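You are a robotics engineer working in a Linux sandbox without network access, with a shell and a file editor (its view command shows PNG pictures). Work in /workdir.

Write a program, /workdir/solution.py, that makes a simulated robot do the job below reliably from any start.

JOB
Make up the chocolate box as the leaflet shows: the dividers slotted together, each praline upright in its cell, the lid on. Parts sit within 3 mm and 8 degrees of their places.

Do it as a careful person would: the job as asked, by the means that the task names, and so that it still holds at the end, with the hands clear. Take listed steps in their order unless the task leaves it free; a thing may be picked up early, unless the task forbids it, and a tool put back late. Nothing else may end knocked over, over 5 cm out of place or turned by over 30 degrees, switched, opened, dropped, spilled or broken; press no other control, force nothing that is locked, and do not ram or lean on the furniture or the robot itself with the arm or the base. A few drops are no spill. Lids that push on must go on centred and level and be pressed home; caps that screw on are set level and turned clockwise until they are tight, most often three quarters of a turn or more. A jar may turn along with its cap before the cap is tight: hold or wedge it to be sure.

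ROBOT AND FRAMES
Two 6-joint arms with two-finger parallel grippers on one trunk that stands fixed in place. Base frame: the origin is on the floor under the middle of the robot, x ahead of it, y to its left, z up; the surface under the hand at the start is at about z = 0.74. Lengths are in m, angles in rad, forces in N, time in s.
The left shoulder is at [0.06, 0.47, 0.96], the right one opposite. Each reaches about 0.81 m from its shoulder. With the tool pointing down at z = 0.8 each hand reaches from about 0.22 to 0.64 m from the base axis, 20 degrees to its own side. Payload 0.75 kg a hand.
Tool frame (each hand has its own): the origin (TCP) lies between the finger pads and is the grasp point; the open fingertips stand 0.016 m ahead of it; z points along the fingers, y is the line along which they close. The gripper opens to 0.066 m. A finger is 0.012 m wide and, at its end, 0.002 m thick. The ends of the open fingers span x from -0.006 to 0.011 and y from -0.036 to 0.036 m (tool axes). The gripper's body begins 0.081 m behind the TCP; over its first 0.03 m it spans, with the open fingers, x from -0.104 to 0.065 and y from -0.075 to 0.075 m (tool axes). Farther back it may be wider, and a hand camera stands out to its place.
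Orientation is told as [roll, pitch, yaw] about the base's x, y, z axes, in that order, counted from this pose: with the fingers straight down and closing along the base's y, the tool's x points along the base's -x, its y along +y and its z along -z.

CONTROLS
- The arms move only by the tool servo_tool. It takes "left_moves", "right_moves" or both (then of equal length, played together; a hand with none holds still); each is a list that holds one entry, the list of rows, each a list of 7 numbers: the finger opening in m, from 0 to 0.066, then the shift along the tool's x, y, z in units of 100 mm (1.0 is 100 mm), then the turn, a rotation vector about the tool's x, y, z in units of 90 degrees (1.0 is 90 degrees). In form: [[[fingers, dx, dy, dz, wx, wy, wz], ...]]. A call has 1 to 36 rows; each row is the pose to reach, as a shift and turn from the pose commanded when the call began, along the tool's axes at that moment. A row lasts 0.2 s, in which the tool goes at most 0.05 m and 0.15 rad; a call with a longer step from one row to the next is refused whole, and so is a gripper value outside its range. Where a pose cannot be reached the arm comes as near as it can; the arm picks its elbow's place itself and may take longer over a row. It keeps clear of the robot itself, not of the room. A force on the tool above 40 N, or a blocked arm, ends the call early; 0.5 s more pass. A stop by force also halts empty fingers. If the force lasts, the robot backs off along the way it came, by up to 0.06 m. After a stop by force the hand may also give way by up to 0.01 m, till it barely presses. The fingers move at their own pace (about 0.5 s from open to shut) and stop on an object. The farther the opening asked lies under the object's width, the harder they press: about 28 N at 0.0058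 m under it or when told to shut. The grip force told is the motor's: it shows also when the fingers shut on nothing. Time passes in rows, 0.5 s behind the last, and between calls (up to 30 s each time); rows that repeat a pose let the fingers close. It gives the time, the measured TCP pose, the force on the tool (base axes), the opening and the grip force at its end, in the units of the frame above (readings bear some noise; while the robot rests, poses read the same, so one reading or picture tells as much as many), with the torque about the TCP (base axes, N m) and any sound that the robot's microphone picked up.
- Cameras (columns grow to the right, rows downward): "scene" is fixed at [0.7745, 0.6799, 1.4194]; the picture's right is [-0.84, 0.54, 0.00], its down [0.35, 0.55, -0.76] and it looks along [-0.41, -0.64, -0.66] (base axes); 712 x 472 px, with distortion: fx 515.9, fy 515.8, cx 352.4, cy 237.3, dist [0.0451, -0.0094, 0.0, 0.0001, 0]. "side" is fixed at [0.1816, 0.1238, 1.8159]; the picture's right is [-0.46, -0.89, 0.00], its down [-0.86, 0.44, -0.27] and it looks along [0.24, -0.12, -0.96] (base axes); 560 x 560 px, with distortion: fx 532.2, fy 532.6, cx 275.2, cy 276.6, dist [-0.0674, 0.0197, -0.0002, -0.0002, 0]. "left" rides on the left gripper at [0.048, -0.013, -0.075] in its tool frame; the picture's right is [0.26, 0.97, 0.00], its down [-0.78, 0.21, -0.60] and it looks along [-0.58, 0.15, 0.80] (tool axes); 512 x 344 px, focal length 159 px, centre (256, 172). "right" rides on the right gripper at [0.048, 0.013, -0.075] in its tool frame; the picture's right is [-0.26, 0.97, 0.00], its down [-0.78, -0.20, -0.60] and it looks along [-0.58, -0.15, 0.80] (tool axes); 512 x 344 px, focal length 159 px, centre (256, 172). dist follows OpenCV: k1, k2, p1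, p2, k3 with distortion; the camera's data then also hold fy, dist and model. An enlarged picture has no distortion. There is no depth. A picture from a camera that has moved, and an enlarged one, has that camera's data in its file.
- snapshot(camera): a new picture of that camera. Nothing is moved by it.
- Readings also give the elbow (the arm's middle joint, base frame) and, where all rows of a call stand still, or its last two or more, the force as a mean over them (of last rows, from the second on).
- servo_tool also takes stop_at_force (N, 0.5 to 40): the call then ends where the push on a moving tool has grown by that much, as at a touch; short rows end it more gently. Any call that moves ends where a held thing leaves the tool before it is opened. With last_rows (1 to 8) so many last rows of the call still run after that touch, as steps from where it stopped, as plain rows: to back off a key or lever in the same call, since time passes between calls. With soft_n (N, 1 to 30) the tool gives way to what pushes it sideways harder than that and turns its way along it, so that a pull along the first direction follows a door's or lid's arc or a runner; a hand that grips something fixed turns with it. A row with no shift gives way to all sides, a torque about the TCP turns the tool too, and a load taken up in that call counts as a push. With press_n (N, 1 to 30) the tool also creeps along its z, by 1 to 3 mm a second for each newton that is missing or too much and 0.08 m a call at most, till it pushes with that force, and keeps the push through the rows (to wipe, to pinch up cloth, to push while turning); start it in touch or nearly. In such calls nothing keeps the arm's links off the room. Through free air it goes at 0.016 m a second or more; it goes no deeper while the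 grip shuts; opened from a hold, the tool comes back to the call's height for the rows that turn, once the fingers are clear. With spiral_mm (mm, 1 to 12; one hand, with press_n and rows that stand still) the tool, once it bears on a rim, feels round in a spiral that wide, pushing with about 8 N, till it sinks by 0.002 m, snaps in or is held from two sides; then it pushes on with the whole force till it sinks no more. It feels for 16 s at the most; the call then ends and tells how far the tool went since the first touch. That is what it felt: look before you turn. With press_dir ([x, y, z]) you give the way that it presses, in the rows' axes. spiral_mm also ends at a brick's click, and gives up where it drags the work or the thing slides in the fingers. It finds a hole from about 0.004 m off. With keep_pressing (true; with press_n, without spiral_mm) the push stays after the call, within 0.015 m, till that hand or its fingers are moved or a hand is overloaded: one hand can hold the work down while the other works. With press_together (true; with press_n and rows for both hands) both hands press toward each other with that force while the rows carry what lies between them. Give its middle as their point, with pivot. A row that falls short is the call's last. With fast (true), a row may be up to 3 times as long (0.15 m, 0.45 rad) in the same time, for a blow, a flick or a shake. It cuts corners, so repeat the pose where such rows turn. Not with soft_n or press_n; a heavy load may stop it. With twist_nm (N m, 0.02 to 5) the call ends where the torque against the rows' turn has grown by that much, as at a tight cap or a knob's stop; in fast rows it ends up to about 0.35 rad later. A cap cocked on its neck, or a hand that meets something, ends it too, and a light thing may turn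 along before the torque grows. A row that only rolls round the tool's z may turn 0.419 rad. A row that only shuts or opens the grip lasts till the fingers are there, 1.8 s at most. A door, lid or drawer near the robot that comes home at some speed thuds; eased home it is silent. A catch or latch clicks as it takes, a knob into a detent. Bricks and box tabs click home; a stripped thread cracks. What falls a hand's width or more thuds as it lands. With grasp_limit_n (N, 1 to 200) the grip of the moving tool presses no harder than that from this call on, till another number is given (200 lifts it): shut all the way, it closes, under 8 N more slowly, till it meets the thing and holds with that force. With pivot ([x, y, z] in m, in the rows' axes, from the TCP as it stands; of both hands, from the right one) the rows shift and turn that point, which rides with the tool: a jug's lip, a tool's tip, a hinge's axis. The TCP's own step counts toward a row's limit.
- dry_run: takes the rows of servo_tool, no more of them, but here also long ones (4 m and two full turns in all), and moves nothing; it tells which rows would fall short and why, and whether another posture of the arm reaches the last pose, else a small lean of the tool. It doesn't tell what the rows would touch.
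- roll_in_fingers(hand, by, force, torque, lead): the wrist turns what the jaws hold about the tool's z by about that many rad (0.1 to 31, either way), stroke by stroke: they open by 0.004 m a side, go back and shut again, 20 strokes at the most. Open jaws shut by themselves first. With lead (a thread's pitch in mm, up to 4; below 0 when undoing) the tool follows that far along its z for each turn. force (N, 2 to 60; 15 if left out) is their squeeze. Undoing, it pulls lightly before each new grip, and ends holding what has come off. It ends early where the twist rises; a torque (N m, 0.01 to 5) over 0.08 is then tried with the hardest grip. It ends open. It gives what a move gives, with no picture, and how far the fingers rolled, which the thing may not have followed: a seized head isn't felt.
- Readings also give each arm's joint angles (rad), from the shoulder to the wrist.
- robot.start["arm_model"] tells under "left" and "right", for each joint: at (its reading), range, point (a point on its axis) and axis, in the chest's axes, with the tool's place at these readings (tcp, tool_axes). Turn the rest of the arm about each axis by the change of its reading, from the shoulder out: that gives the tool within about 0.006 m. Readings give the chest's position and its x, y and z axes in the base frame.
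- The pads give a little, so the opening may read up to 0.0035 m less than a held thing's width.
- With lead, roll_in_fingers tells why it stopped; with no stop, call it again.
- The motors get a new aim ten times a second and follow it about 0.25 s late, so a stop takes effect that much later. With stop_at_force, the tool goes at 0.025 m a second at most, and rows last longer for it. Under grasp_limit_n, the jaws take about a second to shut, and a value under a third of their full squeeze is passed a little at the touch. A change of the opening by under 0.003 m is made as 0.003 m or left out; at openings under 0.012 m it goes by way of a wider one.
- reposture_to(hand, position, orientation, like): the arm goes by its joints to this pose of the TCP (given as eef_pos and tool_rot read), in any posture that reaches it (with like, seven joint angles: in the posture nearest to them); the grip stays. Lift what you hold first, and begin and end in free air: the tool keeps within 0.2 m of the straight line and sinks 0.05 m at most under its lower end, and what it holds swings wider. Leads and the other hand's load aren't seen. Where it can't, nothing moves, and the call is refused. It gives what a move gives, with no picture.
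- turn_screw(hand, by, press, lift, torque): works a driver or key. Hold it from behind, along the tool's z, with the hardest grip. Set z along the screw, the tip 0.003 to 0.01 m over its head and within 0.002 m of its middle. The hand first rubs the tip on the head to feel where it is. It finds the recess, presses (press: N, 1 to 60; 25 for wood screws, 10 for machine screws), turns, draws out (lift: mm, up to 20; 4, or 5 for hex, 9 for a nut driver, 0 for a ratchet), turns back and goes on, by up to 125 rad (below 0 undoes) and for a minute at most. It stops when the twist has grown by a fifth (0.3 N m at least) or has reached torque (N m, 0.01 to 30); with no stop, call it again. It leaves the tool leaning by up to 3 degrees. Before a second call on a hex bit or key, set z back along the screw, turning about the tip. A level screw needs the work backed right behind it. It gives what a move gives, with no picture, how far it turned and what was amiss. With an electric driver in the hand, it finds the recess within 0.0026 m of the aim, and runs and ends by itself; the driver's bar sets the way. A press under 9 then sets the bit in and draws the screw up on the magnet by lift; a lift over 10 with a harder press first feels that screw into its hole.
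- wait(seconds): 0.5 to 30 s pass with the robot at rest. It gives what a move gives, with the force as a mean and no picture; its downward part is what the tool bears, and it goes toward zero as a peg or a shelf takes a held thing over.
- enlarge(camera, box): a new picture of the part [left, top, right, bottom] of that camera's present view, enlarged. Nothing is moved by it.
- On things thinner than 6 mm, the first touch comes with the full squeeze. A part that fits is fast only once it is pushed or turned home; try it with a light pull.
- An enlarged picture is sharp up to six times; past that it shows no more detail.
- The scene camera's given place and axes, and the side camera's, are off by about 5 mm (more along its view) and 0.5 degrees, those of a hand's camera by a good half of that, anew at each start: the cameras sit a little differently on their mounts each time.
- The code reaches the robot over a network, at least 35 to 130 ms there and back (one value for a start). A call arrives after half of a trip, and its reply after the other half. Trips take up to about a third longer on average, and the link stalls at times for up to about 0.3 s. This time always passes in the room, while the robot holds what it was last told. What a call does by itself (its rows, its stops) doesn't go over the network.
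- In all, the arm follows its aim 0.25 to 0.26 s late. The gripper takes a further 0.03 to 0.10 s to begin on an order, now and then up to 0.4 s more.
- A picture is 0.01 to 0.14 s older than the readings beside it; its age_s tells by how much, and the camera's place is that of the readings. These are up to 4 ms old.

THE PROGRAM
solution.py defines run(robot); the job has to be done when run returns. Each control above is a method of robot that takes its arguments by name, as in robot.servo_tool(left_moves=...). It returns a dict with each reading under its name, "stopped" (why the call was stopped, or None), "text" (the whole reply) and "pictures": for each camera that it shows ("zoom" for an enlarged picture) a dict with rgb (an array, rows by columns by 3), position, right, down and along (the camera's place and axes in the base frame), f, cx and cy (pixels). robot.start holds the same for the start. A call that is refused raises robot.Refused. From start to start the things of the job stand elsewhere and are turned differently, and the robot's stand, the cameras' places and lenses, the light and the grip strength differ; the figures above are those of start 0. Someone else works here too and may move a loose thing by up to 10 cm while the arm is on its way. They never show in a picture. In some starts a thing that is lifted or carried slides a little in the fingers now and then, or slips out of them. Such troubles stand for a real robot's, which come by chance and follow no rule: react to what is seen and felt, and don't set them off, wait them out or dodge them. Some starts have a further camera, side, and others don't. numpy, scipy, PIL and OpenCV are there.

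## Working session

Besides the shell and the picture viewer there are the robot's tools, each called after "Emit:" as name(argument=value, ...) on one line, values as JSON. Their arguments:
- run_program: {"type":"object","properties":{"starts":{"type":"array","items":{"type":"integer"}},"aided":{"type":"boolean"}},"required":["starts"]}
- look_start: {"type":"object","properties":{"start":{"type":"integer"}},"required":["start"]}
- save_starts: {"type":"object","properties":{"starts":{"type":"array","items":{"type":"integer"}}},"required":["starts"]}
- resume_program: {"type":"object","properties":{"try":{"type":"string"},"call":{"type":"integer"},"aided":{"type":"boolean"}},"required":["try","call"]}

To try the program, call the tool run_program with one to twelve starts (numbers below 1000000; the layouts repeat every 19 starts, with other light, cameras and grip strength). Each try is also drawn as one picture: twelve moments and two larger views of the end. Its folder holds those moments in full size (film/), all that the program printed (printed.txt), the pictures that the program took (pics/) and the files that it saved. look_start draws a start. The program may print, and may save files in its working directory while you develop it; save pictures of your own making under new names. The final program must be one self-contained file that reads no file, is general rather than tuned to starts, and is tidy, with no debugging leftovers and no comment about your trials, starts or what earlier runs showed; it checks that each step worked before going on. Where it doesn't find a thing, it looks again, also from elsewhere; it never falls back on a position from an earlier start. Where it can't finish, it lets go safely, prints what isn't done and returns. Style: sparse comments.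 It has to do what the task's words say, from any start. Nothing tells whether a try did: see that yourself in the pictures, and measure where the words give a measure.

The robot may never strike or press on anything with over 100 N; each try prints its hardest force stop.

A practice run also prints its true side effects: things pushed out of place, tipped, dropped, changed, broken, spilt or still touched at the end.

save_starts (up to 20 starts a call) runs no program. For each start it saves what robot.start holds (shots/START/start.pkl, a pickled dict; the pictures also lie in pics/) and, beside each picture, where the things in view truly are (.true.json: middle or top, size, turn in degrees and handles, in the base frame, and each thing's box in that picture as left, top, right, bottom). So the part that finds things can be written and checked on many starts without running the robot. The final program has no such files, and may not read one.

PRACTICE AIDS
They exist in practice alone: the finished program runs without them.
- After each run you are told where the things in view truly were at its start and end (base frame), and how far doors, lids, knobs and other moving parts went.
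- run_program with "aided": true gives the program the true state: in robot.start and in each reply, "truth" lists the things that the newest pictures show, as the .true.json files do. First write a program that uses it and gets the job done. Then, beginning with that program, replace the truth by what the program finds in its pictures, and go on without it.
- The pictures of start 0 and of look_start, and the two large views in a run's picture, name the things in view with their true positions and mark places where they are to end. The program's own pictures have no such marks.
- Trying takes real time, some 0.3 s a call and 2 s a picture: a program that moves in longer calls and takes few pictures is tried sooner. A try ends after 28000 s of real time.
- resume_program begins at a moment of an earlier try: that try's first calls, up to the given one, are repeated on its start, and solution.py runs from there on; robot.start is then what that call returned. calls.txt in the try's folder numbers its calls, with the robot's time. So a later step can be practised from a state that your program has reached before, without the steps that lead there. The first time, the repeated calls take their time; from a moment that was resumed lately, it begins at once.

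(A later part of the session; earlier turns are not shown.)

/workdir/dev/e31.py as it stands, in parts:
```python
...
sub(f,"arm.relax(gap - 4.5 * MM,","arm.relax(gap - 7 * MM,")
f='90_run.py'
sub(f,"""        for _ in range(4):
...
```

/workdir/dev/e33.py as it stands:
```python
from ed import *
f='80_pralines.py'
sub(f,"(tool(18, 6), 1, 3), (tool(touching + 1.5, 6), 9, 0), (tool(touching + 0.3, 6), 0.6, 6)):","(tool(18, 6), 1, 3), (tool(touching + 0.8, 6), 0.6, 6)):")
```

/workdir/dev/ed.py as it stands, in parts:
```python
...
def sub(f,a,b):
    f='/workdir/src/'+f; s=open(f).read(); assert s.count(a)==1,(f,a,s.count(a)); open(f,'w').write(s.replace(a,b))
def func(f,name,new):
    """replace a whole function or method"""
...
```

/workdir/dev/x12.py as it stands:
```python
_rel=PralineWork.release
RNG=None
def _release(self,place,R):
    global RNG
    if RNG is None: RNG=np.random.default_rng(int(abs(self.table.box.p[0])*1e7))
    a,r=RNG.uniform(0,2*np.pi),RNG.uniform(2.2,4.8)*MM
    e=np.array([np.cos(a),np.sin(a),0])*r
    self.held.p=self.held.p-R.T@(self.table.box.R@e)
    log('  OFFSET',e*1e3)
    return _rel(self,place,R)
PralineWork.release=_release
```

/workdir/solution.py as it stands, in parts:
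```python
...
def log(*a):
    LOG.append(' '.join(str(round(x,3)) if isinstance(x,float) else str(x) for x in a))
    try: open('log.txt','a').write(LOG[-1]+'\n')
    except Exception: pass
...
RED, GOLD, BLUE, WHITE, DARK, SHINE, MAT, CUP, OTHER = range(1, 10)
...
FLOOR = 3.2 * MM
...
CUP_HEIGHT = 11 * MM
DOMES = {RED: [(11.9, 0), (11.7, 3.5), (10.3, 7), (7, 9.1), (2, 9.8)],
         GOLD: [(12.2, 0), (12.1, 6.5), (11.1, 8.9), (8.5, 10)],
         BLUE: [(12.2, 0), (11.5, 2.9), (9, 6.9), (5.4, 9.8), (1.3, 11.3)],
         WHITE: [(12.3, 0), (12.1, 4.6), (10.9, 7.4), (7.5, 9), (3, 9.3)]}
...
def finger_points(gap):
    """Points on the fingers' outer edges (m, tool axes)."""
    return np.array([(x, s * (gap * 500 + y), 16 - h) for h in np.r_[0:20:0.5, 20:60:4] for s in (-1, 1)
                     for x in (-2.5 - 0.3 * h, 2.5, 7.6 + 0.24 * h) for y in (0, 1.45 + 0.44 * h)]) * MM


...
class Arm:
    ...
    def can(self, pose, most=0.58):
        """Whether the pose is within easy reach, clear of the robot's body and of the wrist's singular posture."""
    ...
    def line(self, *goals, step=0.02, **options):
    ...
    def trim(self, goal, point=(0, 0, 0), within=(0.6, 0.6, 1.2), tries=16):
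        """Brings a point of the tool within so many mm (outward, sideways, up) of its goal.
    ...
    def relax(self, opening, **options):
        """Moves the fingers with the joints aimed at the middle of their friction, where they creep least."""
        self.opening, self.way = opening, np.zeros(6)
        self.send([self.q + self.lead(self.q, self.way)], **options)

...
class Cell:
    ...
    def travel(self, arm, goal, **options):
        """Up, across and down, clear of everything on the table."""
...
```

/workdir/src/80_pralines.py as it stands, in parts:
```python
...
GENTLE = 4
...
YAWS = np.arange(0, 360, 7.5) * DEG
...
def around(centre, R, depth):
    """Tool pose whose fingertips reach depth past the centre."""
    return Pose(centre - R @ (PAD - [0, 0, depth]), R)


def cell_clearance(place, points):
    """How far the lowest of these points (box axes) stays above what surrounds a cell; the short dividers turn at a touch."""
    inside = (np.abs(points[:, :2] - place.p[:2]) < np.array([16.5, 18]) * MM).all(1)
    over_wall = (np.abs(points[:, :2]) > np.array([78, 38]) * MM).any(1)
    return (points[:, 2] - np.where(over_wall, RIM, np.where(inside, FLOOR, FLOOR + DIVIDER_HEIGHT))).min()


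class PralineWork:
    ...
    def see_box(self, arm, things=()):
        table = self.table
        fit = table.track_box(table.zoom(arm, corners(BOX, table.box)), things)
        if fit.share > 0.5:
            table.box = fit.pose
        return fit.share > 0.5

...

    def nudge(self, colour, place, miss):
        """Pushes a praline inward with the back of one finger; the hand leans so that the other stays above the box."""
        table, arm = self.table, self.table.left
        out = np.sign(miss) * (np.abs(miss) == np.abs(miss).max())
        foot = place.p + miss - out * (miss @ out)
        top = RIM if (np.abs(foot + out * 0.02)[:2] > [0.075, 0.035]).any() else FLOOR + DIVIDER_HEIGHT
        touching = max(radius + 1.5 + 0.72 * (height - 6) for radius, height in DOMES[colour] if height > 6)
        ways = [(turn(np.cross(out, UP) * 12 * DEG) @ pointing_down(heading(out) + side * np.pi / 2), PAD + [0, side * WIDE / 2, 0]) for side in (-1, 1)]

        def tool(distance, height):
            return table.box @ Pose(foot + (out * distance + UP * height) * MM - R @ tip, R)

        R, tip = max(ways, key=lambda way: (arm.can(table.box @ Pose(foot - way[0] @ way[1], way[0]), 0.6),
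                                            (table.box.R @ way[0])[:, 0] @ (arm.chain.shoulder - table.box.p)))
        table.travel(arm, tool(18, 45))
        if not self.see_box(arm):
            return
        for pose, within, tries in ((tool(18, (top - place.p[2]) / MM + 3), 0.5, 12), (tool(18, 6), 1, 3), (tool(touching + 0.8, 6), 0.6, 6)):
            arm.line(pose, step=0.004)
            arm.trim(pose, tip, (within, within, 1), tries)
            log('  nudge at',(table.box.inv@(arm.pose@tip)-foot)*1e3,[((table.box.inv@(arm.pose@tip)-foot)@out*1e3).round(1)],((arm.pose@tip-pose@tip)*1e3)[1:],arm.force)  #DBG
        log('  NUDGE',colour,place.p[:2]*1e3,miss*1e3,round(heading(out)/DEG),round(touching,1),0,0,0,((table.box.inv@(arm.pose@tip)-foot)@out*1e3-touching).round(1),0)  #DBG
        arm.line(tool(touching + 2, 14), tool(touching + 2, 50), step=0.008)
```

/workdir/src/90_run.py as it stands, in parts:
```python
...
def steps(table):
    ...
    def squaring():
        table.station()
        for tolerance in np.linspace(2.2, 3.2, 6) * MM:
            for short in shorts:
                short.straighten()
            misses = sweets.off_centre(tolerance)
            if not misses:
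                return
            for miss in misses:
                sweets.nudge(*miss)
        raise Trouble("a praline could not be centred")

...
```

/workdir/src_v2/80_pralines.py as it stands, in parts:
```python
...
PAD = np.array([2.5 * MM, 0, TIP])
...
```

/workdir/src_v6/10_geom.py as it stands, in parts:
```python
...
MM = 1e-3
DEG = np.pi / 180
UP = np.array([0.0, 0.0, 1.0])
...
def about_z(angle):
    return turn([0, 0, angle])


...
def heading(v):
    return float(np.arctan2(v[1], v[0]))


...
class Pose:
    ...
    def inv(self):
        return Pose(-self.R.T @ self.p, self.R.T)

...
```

```bash
cd /workdir && cat src/75_dividers.py src/85_lid.py; ls dev
```

```text
# ---------------------------------------------------------------- dividers

LONG_PLACE = flat(0, 0, FLOOR, 0)
SHORT_PLACES = [flat(x * MM, 0, FLOOR, np.pi / 2) for x in (0, 40, -40)]
IN_HOLDER = (1 * MM, 2 * MM, 0.5 * MM, 1.5 * DEG, 0.1 * DEG, 1.5 * DEG)
IN_HAND = (4 * MM, 0.5 * MM, 4 * MM, 2 * DEG, 4 * DEG, 0.5 * DEG)
KNOWN_IN_HAND = (0.3 * MM, 0.4 * MM, 0.2 * MM, 0.3 * DEG, 0.2 * DEG, 0.4 * DEG)
IN_BOX = (0.5 * MM, 3 * MM, 3 * MM, 2 * DEG, 1 * DEG, 3 * DEG)
ENTRY = RIM - FLOOR


def shifted(pose, lengthwise=(0,), up=(0,)):
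    return [pose @ Pose([x * MM, 0, z * MM]) for x in lengthwise for z in up]


def drawn_to_end(view, pose):
    """A short divider's pose, slid lengthwise to where the view shows its nearer end."""
    shifts, end = np.arange(-20, 20, 0.05) * MM, np.sign((pose.inv @ view.pose.p)[0]) * SHORT.length / 2 * MM
    at, beyond = view.project(pose @ [[x, 0, DIVIDER_HEIGHT] for x in (end, end + np.sign(end) * MM)])
    scale = norm(beyond - at)
    edge, found = find_edges(view, at[None], (beyond - at)[None] / scale, GOLD, 14 * scale)
    misses = view.project(pose @ [[end + x, 0, DIVIDER_HEIGHT] for x in shifts]) - edge
    return pose @ Pose([shifts[np.linalg.norm(misses, axis=1).argmin()] * found[0], 0, 0])


class DividerStep:
    """The left hand sets one divider, watched by the right hand's camera."""

    def __init__(self, table, kind, place):
        self.table, self.arm, self.kind, self.place = table, table.left, kind, place
        self.held, self.inside, self.lost_at = None, False, None
        self.strict, self.bias, self.along, self.depth = 3, np.zeros(3), kind.along, kind.depth

    def run(self):
        for _ in range(16):
            try:
                if self.holds():
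                    if self.enter():
                        self.seat()
                elif not self.inside:
                    self.fetch()
                elif self.correct():
                    return self.table.packed.append((self.kind, self.place))
            except Stopped:
                self.lost_at = self.arm.pose.p
        raise Trouble("a divider could not be set")

    def grasp(self, pose):
        arm = self.arm
        tool = level(pose, pose.p[2]) @ pinch(self.along, 0, DIVIDER_HEIGHT - self.depth, 0)
        lean = np.clip((arm.stretch(tool) - 0.58) / 0.2, 0, 0.07)
        R = turn(np.cross(tool.p - arm.chain.shoulder, UP) / arm.stretch(tool) * lean)
        return Pose(tool @ [0, 0, TIP], R @ tool.R) @ Pose([0, 0, -TIP])

    def handy(self, pose):
        """The way round in which the hand best reaches it."""
        ways = [way for way in both_ways(pose) if self.arm.can(self.grasp(way) + UP * 0.04, 0.6)]
        if not ways:
            raise Trouble("a divider is out of reach")
        return min(ways, key=lambda way: abs(wrap(way.yaw - self.arm.bearing(way.p))))

    def pinch(self, pose):
        arm, goal = self.arm, self.grasp(pose)
        arm.opening = 0.016
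        arm.line(goal + UP * 0.012, goal, step=0.006)
        arm.trim(goal, (0, 0, TIP), (0.8, 0.8, 1.2), 8)
        self.held = Pose((arm.pose.inv @ pose).p * [1, 0, 1], goal.R.T @ level(pose, 0).R)
        arm.grip(0, grasp_limit_n=200)
        log('pinched',round(arm.gap*1e3,2),arm.pose.inv@pose)  #DBG
        return self.holds()

    def holds(self):
        return self.arm.opening == 0 and 0.2 * MM < self.arm.gap < 3.5 * MM

    def let_go(self):
        arm = self.arm
        arm.grip(0.014)
        arm.line(arm.pose + UP * 0.016, arm.pose + UP * 0.046, step=0.008)

    def fetch(self):
        table, arm, kind = self.table, self.arm, self.kind
        if self.lost_at is not None or not table.dividers[kind]:
            self.search(arm.chain.shoulder + [0.38, -0.15, 0] if self.lost_at is None else self.lost_at)
        pose = self.handy(table.dividers[kind].pop())
        self.lost_at = pose.p
        arm.opening = 0.036
        table.travel(arm, self.grasp(pose) + UP * 0.05)
        for shifts, sigma, reach in ((range(-21, 22, 7), STANDING, (8, 4, 2, 1)), ((0,), IN_HOLDER, (3, 1.5, 1))):
            view = table.zoom(arm, corners(kind, pose), (8 + max(shifts)) * MM)
            fit = Fit.best([view], [*kind, *kind.holder], shifted(pose, shifts), [SHINE, GOLD], sigma, reach)
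            log('close',view.n,fit.pose,round(fit.share,2),fit.count); keep(view,[(kind,fit.pose)],[fit])  #DBG
            if fit.share < 0.4:
                return
            pose = fit.pose
            arm.line(self.grasp(pose) + UP * 0.02, step=0.01)
        if self.pinch(pose):
            arm.line(arm.pose + UP * 0.012, step=0.006)
        else:
            self.let_go()

    def search(self, near):
        self.arm.opening = WIDE
        for views in self.table.searches(self.arm, np.r_[near[:2], TABLE]):
            self.table.find_dividers(views, self.kind)
            if self.table.dividers[self.kind]:
                return self.table.station()
        raise Trouble("a divider is not found")

    def tool(self, height, askew=0):
        return self.table.box @ (self.place + self.bias) @ flat(0, 0, height, askew * self.kind.skew) @ self.held.inv

    def fit(self, views, guesses, sigma):
        table = self.table
        others = [(BOX, table.box)] + [(kind, table.box @ place) for kind, place in table.packed
                                       if kind is not self.kind or norm(place.p - self.place.p) > MM]
        fit = Fit.best(views, self.kind, guesses, [SHINE, GOLD], sigma, others=others)
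        log('  fit: hand',self.arm.pose.inv@fit.pose,'place',(table.box@self.place).inv@turned_like(fit.pose,table.box@self.place),round(fit.share,2),fit.count,self.arm.force); [keep(v,[(self.kind,fit.pose)],[fit]) for v in views]  #DBG
        return fit

    def measure(self, sigma):
        """Measures the box and the divider in the hand; tells whether both were seen."""
        guess = self.arm.pose @ self.held
        views = self.table.watch([(self.kind, guess)])
        if not views:
            return False
        fit = self.fit_held(views, [guess], sigma)
        if fit.share < 0.6 and sigma is IN_HAND:
            tilted = [guess @ moved([0, 0, 0, 0, angle * DEG, 0]) for angle in (-8, 0, 8)]
            lengthwise = (-12, -6, 0, 6, 12) if self.kind is LONG else (0,)
            slid = self.fit_held(views, [pose for each in tilted for pose in shifted(each, lengthwise, (0, -5, 5))], sigma)
            fit = slid if slid.share > fit.share + 0.05 else fit
        if fit.share > 0.4:
            self.held = self.arm.pose.inv @ fit.pose
        if self.kind is SHORT:
            self.find_slot(views)
        return True

    def fit_held(self, views, guesses, sigma):
        if self.kind is SHORT:
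            sigma = (0.2 * MM, *sigma[1:])
            guesses = [drawn_to_end(views[0], self.fit(views, guesses, sigma).pose)]
        return self.fit(views, guesses, sigma)

    def find_slot(self, views):
        """Shifts the aim toward where the long divider stands."""
        table = self.table
        others = [(BOX, table.box), (SHORT, self.arm.pose @ self.held)] + table.contents(table.box)[1:]
        fit = Fit(views, LONG, table.box @ LONG_PLACE, [SHINE, GOLD], (0.5 * MM, 2 * MM, 0.3 * MM, 1 * DEG, 0.2 * DEG, 2 * DEG), (3, 1.5, 1), others=others)
        slot = table.box.inv @ fit.pose @ [self.place.p[0], 0, DIVIDER_HEIGHT / 2]
        log('  slot',slot*1e3,round(fit.share,2),fit.count); [keep(v,[(LONG,fit.pose)],[fit]) for v in views]  #DBG
        if fit.share > 0.5:
            self.bias = np.clip(slot - self.place.p, -1.2 * MM, 1.2 * MM) * [0.5, 1, 0]

    def choose_way(self):
        table, arm, best = self.table, self.arm, None
        for self.place in both_ways(self.place):
            tool = self.tool(0)
            cost = arm.stretch(tool) + 0.02 * tool.R[:, 0] @ (table.box.p - table.right.camera.p)
            if all(arm.can(self.tool(0.04, askew), 0.595) for askew in (0, 1)) and (best is None or cost < best[0]):
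                best = cost, self.place
        if best is None:
            raise Trouble("the box is out of reach")
        self.place = best[1]

    def aim(self, height, askew, within):
        """Tells whether it got there; it backs off from what it lands on."""
        arm, goal, middle = self.arm, self.tool(height, askew), self.held @ [0, 0, DIVIDER_HEIGHT / 2]
        arm.line(goal, step=0.004)
        if (arm.pose @ middle - goal @ middle)[2] > 4.5 * MM:
            log('  blocked',height,goal.inv@arm.pose,arm.force)  #DBG
            arm.line(arm.pose + UP * 0.004)
            return False
        arm.trim(goal, middle, within)
        return True

    def enter(self):
        """Lowers the divider askew between the walls and turns it straight there; tells whether it got in."""
        table, arm = self.table, self.arm
        low = 0.005 if self.kind is LONG else ENTRY - 0.003
        self.choose_way()
        table.travel(arm, self.tool(ENTRY + 0.012, 1))
        if not self.measure(IN_HAND):
            table.recover_box()
            return False
        self.inside = True
        return (self.aim(ENTRY + 0.003, 1, (1.2, 1.2, 1.5)) and self.measure(IN_HAND) and self.aim(ENTRY + 0.003, 1, (1.2, 1.2, 1.5))
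                and self.aim(low, 1, (0.9, 0.9, 1)) and self.aim(low, 0, (0.8, 0.8, 1.2)))

    def height(self):
        return ((self.table.box @ self.place).inv @ self.arm.pose @ self.held).p[2]

    def seat(self):
        """Lowers it to the floor, a short one through the slots, and lets go; if it lands on something, lifts it out."""
        arm = self.arm
        above = 0.0015 if self.kind is LONG else 0.0125
        for _ in range(4):
            arm.line(self.tool(above + 0.001), step=0.004)
            if self.height() > above + 0.006:
                log('  ON TOP',self.height(),arm.force)  #DBG
                return arm.line(arm.pose + UP * 0.025, step=0.005)
            self.measure(KNOWN_IN_HAND)
            if self.aim(above, 0, (0.6, 0.6, 1.2)) and self.kind is SHORT:
                arm.line(self.tool(0.006), step=0.003)
                log('  mouth',(self.table.box @ self.place).inv @ arm.pose @ self.held,arm.force)  #DBG
                arm.trim(self.tool(0.005), self.held.p, (1.2, 1.2, 1.8), 6)
                if self.height() < 0.008:
                    arm.line(self.tool(0.001), step=0.003)
            log('  seat',_,(self.table.box @ self.place).inv @ arm.pose @ self.held,arm.force,round(arm.gap*1e3,2))  #DBG
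            if not self.holds() or self.height() < 0.0075:
                break
        return self.let_go() if not self.holds() or self.height() < 0.016 else arm.line(arm.pose + UP * 0.025, step=0.005)

    def outlooks(self):
        box = self.table.box
        above, aside = self.grasp(self.handy(box @ self.place)) + UP * 0.046, box.R[:, 0] * 0.055 * (self.kind is SHORT)
        return sorted([above + aside, above + -aside], key=self.arm.stretch) + [above]

    def inspect(self):
        """Where the divider stands, from its place."""
        views = self.table.overlook(self.outlooks, [(self.kind, self.place)])
        place = self.table.box @ self.place
        turned = [place @ flat(0, 0, 0, angle * DEG) for angle in (-13, -6, 6, 13) if self.kind is SHORT]
        fit = self.fit(views, shifted(place, up=(0, 5, 10)) + turned, IN_BOX)
        return place.inv @ fit.pose if fit.share > 0.5 else None

    def correct(self):
        """Tells whether the divider sits in its place; if it is off, sets it anew."""
        miss = self.inspect()
        if miss is None:
            raise Trouble("a divider has fallen")
        aside = max(abs((miss @ [x, 0, 0.01])[1]) for x in (-0.04, 0.04))
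        log(' CHECK',self.kind.length,miss,round(aside*1e3,1))  #DBG
        centred = self.kind is SHORT or aside < 1.4 * MM and (abs((miss @ [0, 0, 0.01])[1]) < 0.8 * MM or self.strict <= 0)
        if centred and aside < 2.5 * MM and miss.p[2] < 2 * MM and miss.tilt < 6 * DEG:
            return True
        self.strict -= 1
        pose = self.handy(self.table.box @ self.place @ miss)
        self.place = turned_like(self.place, self.table.box.inv @ pose)
        self.table.travel(self.arm, self.grasp(pose) + UP * 0.03)
        if self.pinch(pose):
            self.seat()
        else:
            self.let_go()
        return False

    def straighten(self):
        """Squares a short divider again that has turned during packing; there is little room between the pralines."""
        arm, self.along, self.depth = self.arm, 10 * MM, 4.5 * MM
        for _ in range(3):
            miss = self.inspect()
            log(' SQUARE',miss,true_miss(self.table,0,self.place))  #DBG
            if miss is None or abs(miss.yaw) < 4 * DEG:
                return
            goal = self.grasp(self.handy(self.table.box @ self.place))
            arm.opening = 0.0122
            self.table.travel(arm, goal + UP * 0.03)
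            for pose in (goal + UP * 0.009, goal):
                arm.line(pose, step=0.005)
                arm.trim(pose, (0, 0, TIP), (0.8, 0.6, 1), 10)
            arm.grip(0, grasp_limit_n=200)
            log('  squared',arm.gap,goal.inv@arm.pose)  #DBG
            arm.grip(0.0122)
            arm.line(arm.pose + UP * 0.016, arm.pose + UP * 0.046, step=0.008)


# ---------------------------------------------------------------- the lid

LID_PLACE = flat(0, 0, 17.5 * MM, 0)
BY_BOW = pinch(0, 0, LID_HEIGHT + 2 * MM, 0)
HANGING = (4 * MM, 1 * MM, 3 * MM, 2 * DEG, 3 * DEG, 1 * DEG)
WIDELY = (10, 6, 3, 1.5, 1)


class LidStep:
    """The left hand takes the lid by its bow and presses it on, while the right hand's camera follows the box."""

    def __init__(self, table):
        self.table, self.arm = table, table.left
        self.held, self.bridge, self.on_box = BY_BOW.inv, None, False

    def run(self):
        for _ in range(14):
            try:
                if self.holds():
                    self.put_on()
                elif self.bridge is None:
                    self.prepare()
                elif not self.on_box:
                    self.fetch()
                elif self.inspect():
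                    return
            except Stopped:
                continue
        raise Trouble("the lid could not be put on")

    def holds(self):
        return self.arm.opening == 0 and 0.01 < self.arm.gap < 0.024

    def tool(self, depth, out=0.0, tilt=0.0):
        """Holds the lid's corner next to the arm so many mm under the rim and out from the box, lower than the rest by tilt mm."""
        box = turned_like(self.table.box, flat(0, 0, 0, self.arm.bearing(self.table.box.p)))
        x, y = np.where((box.inv @ self.arm.chain.shoulder)[:2] > 0, 1, -1)
        corner = np.array([83 * x, 43 * y, 0]) * MM
        slant = turn([-y * tilt / 86, x * tilt / 166, 0])
        return box @ Pose(corner + np.array([out * x, out * y, -depth]) * MM + UP * RIM, slant) @ Pose(-corner) @ self.held.inv

    def in_reach(self):
        return all(self.arm.can(self.tool(depth, -5), 0.595) for depth in (-45, 12))

    def watch(self, things=()):
        """The box as the right hand's camera sees it, or None."""
        table = self.table
        fit = table.track_box(table.zoom(table.right, corners(BOX, table.box)), things)
        return level(fit.pose, TABLE) if fit.share > 0.5 else None

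    def prepare(self):
        """The lid will hide the box from the left camera, so both cameras measure it beforehand."""
        table, arm = self.table, self.arm
        table.station()
        if self.in_reach():
            arm.opening = WIDE
            table.travel(arm, self.tool(-30))
            own, other = table.close_up(arm, BOX, level(table.box, TABLE), [RED], LEVEL, others=table.contents(table.box)), self.watch()
            if own.share > 0.5 and other:
                table.box = level(own.pose, own.pose.p[2])
                self.bridge = table.box @ other.inv
                return
        table.recover_box()

    def find(self):
        table, arm = self.table, self.arm
        arm.opening = WIDE
        for views in table.searches(arm, table.lid.p if table.lid else arm.chain.shoulder * [1, 1, 0] + [0.3, -0.08, TABLE]):
            guess = table.lid_in(views)
            if guess:
                table.visit(arm, table.viewpoint(arm, guess.p + UP * LID_HEIGHT, 0.2))
                fit = table.close_up(arm, LID, guess, [RED], RESTING, WIDELY)
                if fit.share > 0.5:
                    table.lid = fit.pose
                    return
        raise Trouble("the lid is not found")

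    def fetch(self):
        table, arm = self.table, self.arm
        self.find()
        ways = [way for way in both_ways(table.lid) if arm.can(way @ BY_BOW + UP * 0.05, 0.6)]
        if not ways:
            raise Trouble("the lid is out of reach")
        lid = min(ways, key=lambda way: abs(wrap(way.yaw - arm.bearing(way.p))))
        arm.opening = 0.04
        table.travel(arm, lid @ BY_BOW + UP * 0.04)
        fit = table.close_up(arm, LID, lid, [RED], RESTING, WIDELY)
        if fit.share > 0.5:
            goal = fit.pose @ BY_BOW
            arm.line(goal + UP * 0.02, goal, step=0.008)
            arm.trim(goal, PAD, (1.5, 1, 1), 8)
            self.held = arm.pose.inv @ fit.pose
            arm.grip(0, grasp_limit_n=200)
            log('lid gripped',arm.gap,arm.reply['left_grip_force'],self.held)  #DBG
            if self.holds():
                arm.line(arm.pose + UP * 0.02, arm.pose + UP * 0.07, step=0.012)
            else:
                arm.grip(0.04)

    def measure(self):
        """Measures the lid in the hand and the box under it; tells whether both were seen."""
        table, arm = self.table, self.arm
        fit = table.close_up(arm, LID, arm.pose @ self.held, [RED], HANGING, WIDELY)
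        if fit.share > 0.5:
            self.held = arm.pose.inv @ fit.pose
        box = self.watch([(LID, arm.pose @ self.held)])
        log('  held',self.held)  #DBG
        if box:
            table.box = self.bridge @ box
        else:
            table.recover_box()
        return box is not None

    def put_on(self):
        """Hooks one corner over the box, draws it snug, levels the lid and presses it home."""
        table, arm = self.table, self.arm
        table.station()
        if not self.in_reach():
            return table.recover_box()
        arm.carry(self.tool(-45))
        table.lid = level(table.box, TABLE)
        if not self.measure():
            return None
        arm.line(self.tool(-6, 4.5, 8), step=0.008)
        if not self.measure():
            return None
        arm.trim(self.tool(-6, 4.5, 8), self.held.p, (1.2, 1.2, 1.5), 6)
        arm.line(self.tool(5, 4.5, 8), step=0.003)
        arm.trim(self.tool(5, 4.5, 8), self.held.p, (1.5, 1.5, 1), 4)
        log('  hooked',self.tool(5,4.5,8).inv@arm.pose,arm.force,true_lid(table))  #DBG
        home = self.tool(12.5, -5)
        arm.line(self.tool(5, -3, 8), self.tool(5, -5), home, step=0.002)
        log('  down',home.inv@arm.pose,arm.force,true_lid(table))  #DBG
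        if arm.pose.p[2] - home.p[2] > 5 * MM:
            return arm.line(arm.pose + UP * 0.015, arm.pose + UP * 0.05, step=0.005)
        self.on_box = True
        arm.line(home + UP * -0.011, step=0.002)
        arm.send([arm.aim] * 3)
        log('  pressed',home.inv@arm.pose,arm.force,true_lid(table))  #DBG
        arm.line(home + UP * MM, step=0.004)
        arm.grip(0.034)
        return arm.line(arm.pose + UP * 0.04, step=0.01)

    def inspect(self):
        """Tells whether the lid lies level, right down on the box."""
        table, arm = self.table, self.arm
        arm.opening = WIDE
        table.visit(arm, table.viewpoint(arm, table.box.p + UP * RIM, 0.22, slant=0.3))
        lid = table.close_up(arm, LID, table.box @ LID_PLACE, [RED], RESTING, WIDELY, [(BOX, table.box)])
        box = table.close_up(arm, BOX, level(lid.pose, table.box.p[2]), [RED], LEVEL, (4, 2, 1), [(LID, lid.pose)])
        miss = (box.pose @ LID_PLACE).inv @ lid.pose
        log('LID',miss,round(lid.share,2),round(box.share,2),true_lid(table))  #DBG
        self.on_box = lid.share > 0.5 and abs(miss.p[2]) < 3 * MM and miss.tilt < 2.2 * DEG
        return self.on_box


b.py
b1.py
b2.py
b3.py
b4.py
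b5.py
b6.py
b7.py
b8.py
base0.py
cal.pkl
chk.py
dbg.py
e1.py
e2.py
e30.py
e31.py
e32.py
e33.py
ed.py
hdr.py
kin0.py
lg.sh
m0.py
mont.py
n1.py
n2.py
n3.py
off.py
p1.py
p2.py
p3.py
p4.py
p5.py
p6.py
p7.py
p8.py
r027.txt
see.py
st.py
st2.py
st3.py
sw11.pkl
sw15.pkl
t1.py
t2.py
t3.py
t4.py
t41.py
t5.py
t6.py
t7.py
t8.py
t_n.py
u1.py
u2.py
u3.py
u4.py
u5.py
u6.py
u7.py
v1.py
v2.py
vis0.py
w1.py
w2.py
w3.py
x1.py
x10.py
x11.py
x12.py
x2.py
x3.py
x4.py
x5.py
x6.py
x7.py
x8.py
x9.py
```

```bash
cd /workdir/dev && cat > e34.py <<'EOF'
from ed import *
f='80_pralines.py'
func(f,'nudge','''
    def nudge(self, colour, place, miss):
        """Takes a praline by its dome, as low as the cell allows, and sets it in the middle."""
        table, arm, options = self.table, self.table.left, []
        radii, heights = np.array(DOMES[colour]).T * MM
        for R in map(pointing_down, YAWS[::6]):
            for height in np.arange(2.5 * MM, heights[-1] - 2.2 * MM, 0.5 * MM):
                tool, gap = around(place.p + UP * height, R, 0), 2 * np.interp(height, heights, radii) + 2.4 * MM
                cramped = max(0, -cell_clearance(place, (tool + miss) @ finger_points(gap)))
                facing = (table.box.R @ R)[:, 0] @ (arm.chain.shoulder - table.box.p)
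                options.append((height + 3 * cramped - facing * MM + (not arm.can(table.box @ tool + UP * 0.03, 0.6)), tool, gap))
        cost, tool, arm.opening = min(options, key=lambda option: option[0])
        table.travel(arm, table.box @ (tool + miss) + UP * 0.03)
        if not self.see_box(arm):
            return
        start, goal, gap = table.box @ (tool + miss), table.box @ tool + UP * MM, arm.opening  #DBG
        start, goal = table.box @ (tool + miss), table.box @ tool + UP * MM
        for pose, tries in ((start + UP * 0.012, 12), (start, 3)):
            arm.line(pose, step=0.004)
            arm.trim(pose, PAD, (0.6, 0.6, 1), tries)
            log('  nudge at',(table.box.inv@(arm.pose@PAD)-place.p)*1e3,(arm.pose@PAD-pose@PAD)*1e3,round(arm.gap*1e3,1),arm.force)  #DBG
        arm.relax(arm.opening - 8 * MM, grasp_limit_n=GENTLE)
        grabbed=arm.gap,arm.reply['left_grip_force']  #DBG
        arm.line(goal, step=0.004)
        arm.trim(goal, PAD, (0.6, 0.6, 1), 10)
        log('  nudge at',(table.box.inv@(arm.pose@PAD)-place.p)*1e3,(arm.pose@PAD-goal@PAD)*1e3,round(arm.gap*1e3,1),arm.force)  #DBG
        arm.relax(arm.gap + 0.0032)
        log('  NUDGE',colour,place.p[:2]*1e3,miss*1e3,round((heading(tool.R[:,1]))/DEG),round(((tool@PAD)[2]-place.p[2])*1e3,1),round(gap*1e3,1),round(grabbed[0]*1e3,1),grabbed[1],(table.box.inv@(arm.pose@PAD)-place.p)*1e3,round(cost*1e3,1),round(arm.gap*1e3,1),arm.reply['left_grip_force'])  #DBG
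        arm.line(arm.pose + UP * 0.015, arm.pose + UP * 0.04, step=0.007)
''')
sub('90_run.py','np.linspace(2.2, 3.2, 6)','np.linspace(2.3, 3.1, 5)')
EOF
PYTHONPATH=. python3 e34.py && cd .. && python3 build.py dev dev/x12.py && cat src/10_geom.py && python3 - <<'EOF'
import sys; sys.path.insert(0,'/workdir')
from solution import *
for colour in (RED,GOLD,BLUE,WHITE):
  radii, heights = np.array(DOMES[colour]).T * MM
  for place in (Pose([.02,.02,FLOOR+CUP_HEIGHT]),Pose([.06,.02,FLOOR+CUP_HEIGHT])):
    out=[]
    for a in range(0,360,45):
        miss=about_z(a*DEG)@[3.2*MM,0,0]; options=[]
        for R in map(pointing_down, YAWS[::6]):
            for height in np.arange(2.5 * MM, heights[-1] - 2.2 * MM, 0.5 * MM):
                tool, gap = around(place.p + UP * height, R, 0), 2 * np.interp(height, heights, radii) + 2.4 * MM
                cramped = max(0, -cell_clearance(place, (tool + miss) @ finger_points(gap)))
                options.append((height + 3 * cramped,height,cramped,heading(R[:,1])))
        o=min(options); out.append('%d: h%.1f c%.1f y%d'%(a,o[1]*1e3,o[2]*1e3,o[3]/DEG%180))
    print(colour,place.p[0],' | '.join(out))
EOF
```

```text
2222 lines
"""Makes up the chocolate box: dividers, pralines, lid."""
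import re
from contextlib import suppress
from copy import copy
from functools import cache, partial
from itertools import combinations

import cv2
import numpy as np
from scipy.optimize import least_squares
from scipy.spatial import ConvexHull
from scipy.spatial.transform import Rotation

MM = 1e-3
DEG = np.pi / 180
UP = np.array([0.0, 0.0, 1.0])


class Trouble(Exception):
    """A step did not work out."""


class Stopped(Trouble):
    """A move ended early; the hand has backed off."""


# ---------------------------------------------------------------- geometry

def turn(vector):
    return cv2.Rodrigues(np.array(vector, float))[0]


def turn_of(R):
    return Rotation.from_matrix(R).as_rotvec()


def about_z(angle):
    return turn([0, 0, angle])


def wrap(angle, period=2 * np.pi):
    return (angle + period / 2) % period - period / 2


def norm(v):
    return float(np.linalg.norm(v))


def heading(v):
    return float(np.arctan2(v[1], v[0]))


def pointing_down(yaw, lean=0.0):
    """Tool axes that face along yaw, with the fingers leaning forward by lean."""
    return about_z(yaw) @ turn([0, -lean, 0]) @ np.diag([-1.0, 1.0, -1.0])


class Pose:
    def __init__(self, p=(0, 0, 0), R=np.eye(3)):
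        self.p, self.R = np.array(p, float), np.array(R, float)

    def __matmul__(self, other):
        if isinstance(other, Pose):
            return Pose(self.p + self.R @ other.p, self.R @ other.R)
        return np.asarray(other, float) @ self.R.T + self.p

    def __add__(self, shift):
        return Pose(self.p + shift, self.R)

    @property
    def inv(self):
        return Pose(-self.R.T @ self.p, self.R.T)

    @property
    def yaw(self):
        return heading(self.R[:, 0])

    @property
    def tilt(self):
        return float(np.arccos(np.clip(self.R[2, 2], -1, 1)))

    @property
    def vector(self):
        return np.r_[self.p, turn_of(self.R)]


def moved(vector):
    return Pose(vector[:3], turn(vector[3:]))


def flat(x, y, z, yaw):
    return Pose([x, y, z], about_z(yaw))


1 0.02 0: h5.5 c0.0 y89 | 45: h7.0 c0.0 y180 | 90: h4.5 c0.0 y180 | 135: h7.0 c0.0 y180 | 180: h5.5 c0.0 y89 | 225: h5.0 c0.0 y89 | 270: h4.5 c0.0 y180 | 315: h5.0 c0.0 y89
1 0.06 0: h5.5 c0.0 y89 | 45: h7.5 c0.0 y89 | 90: h5.5 c0.0 y180 | 135: h7.0 c0.0 y180 | 180: h5.5 c0.0 y89 | 225: h5.0 c0.0 y89 | 270: h5.5 c0.0 y180 | 315: h5.0 c0.0 y89
2 0.02 0: h7.5 c0.0 y89 | 45: h7.5 c2.5 y180 | 90: h6.0 c0.0 y180 | 135: h7.5 c2.5 y180 | 180: h7.5 c0.0 y89 | 225: h7.0 c0.0 y89 | 270: h6.0 c0.0 y180 | 315: h7.0 c0.0 y89
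2 0.06 0: h7.5 c0.0 y89 | 45: h7.5 c3.8 y135 | 90: h7.5 c0.0 y180 | 135: h7.5 c2.5 y180 | 180: h7.5 c0.0 y89 | 225: h7.0 c0.0 y89 | 270: h7.5 c0.0 y180 | 315: h7.0 c0.0 y89
3 0.02 0: h4.5 c0.0 y89 | 45: h6.0 c0.0 y180 | 90: h3.5 c0.0 y180 | 135: h6.0 c0.0 y180 | 180: h4.5 c0.0 y89 | 225: h4.5 c0.0 y89 | 270: h3.5 c0.0 y180 | 315: h4.5 c0.0 y89
3 0.06 0: h4.5 c0.0 y89 | 45: h7.0 c0.0 y89 | 90: h4.5 c0.0 y180 | 135: h6.0 c0.0 y180 | 180: h4.5 c0.0 y89 | 225: h4.5 c0.0 y89 | 270: h4.5 c0.0 y180 | 315: h4.5 c0.0 y89
4 0.02 0: h6.5 c0.0 y89 | 45: h7.0 c1.5 y180 | 90: h5.5 c0.0 y180 | 135: h7.0 c1.5 y180 | 180: h6.5 c0.0 y89 | 225: h6.0 c0.0 y89 | 270: h5.5 c0.0 y180 | 315: h6.0 c0.0 y89
4 0.06 0: h6.5 c0.0 y89 | 45: h7.0 c3.3 y135 | 90: h6.5 c0.0 y180 | 135: h7.0 c1.5 y180 | 180: h6.5 c0.0 y89 | 225: h6.0 c0.0 y89 | 270: h6.5 c0.0 y180 | 315: h6.0 c0.0 y89
```

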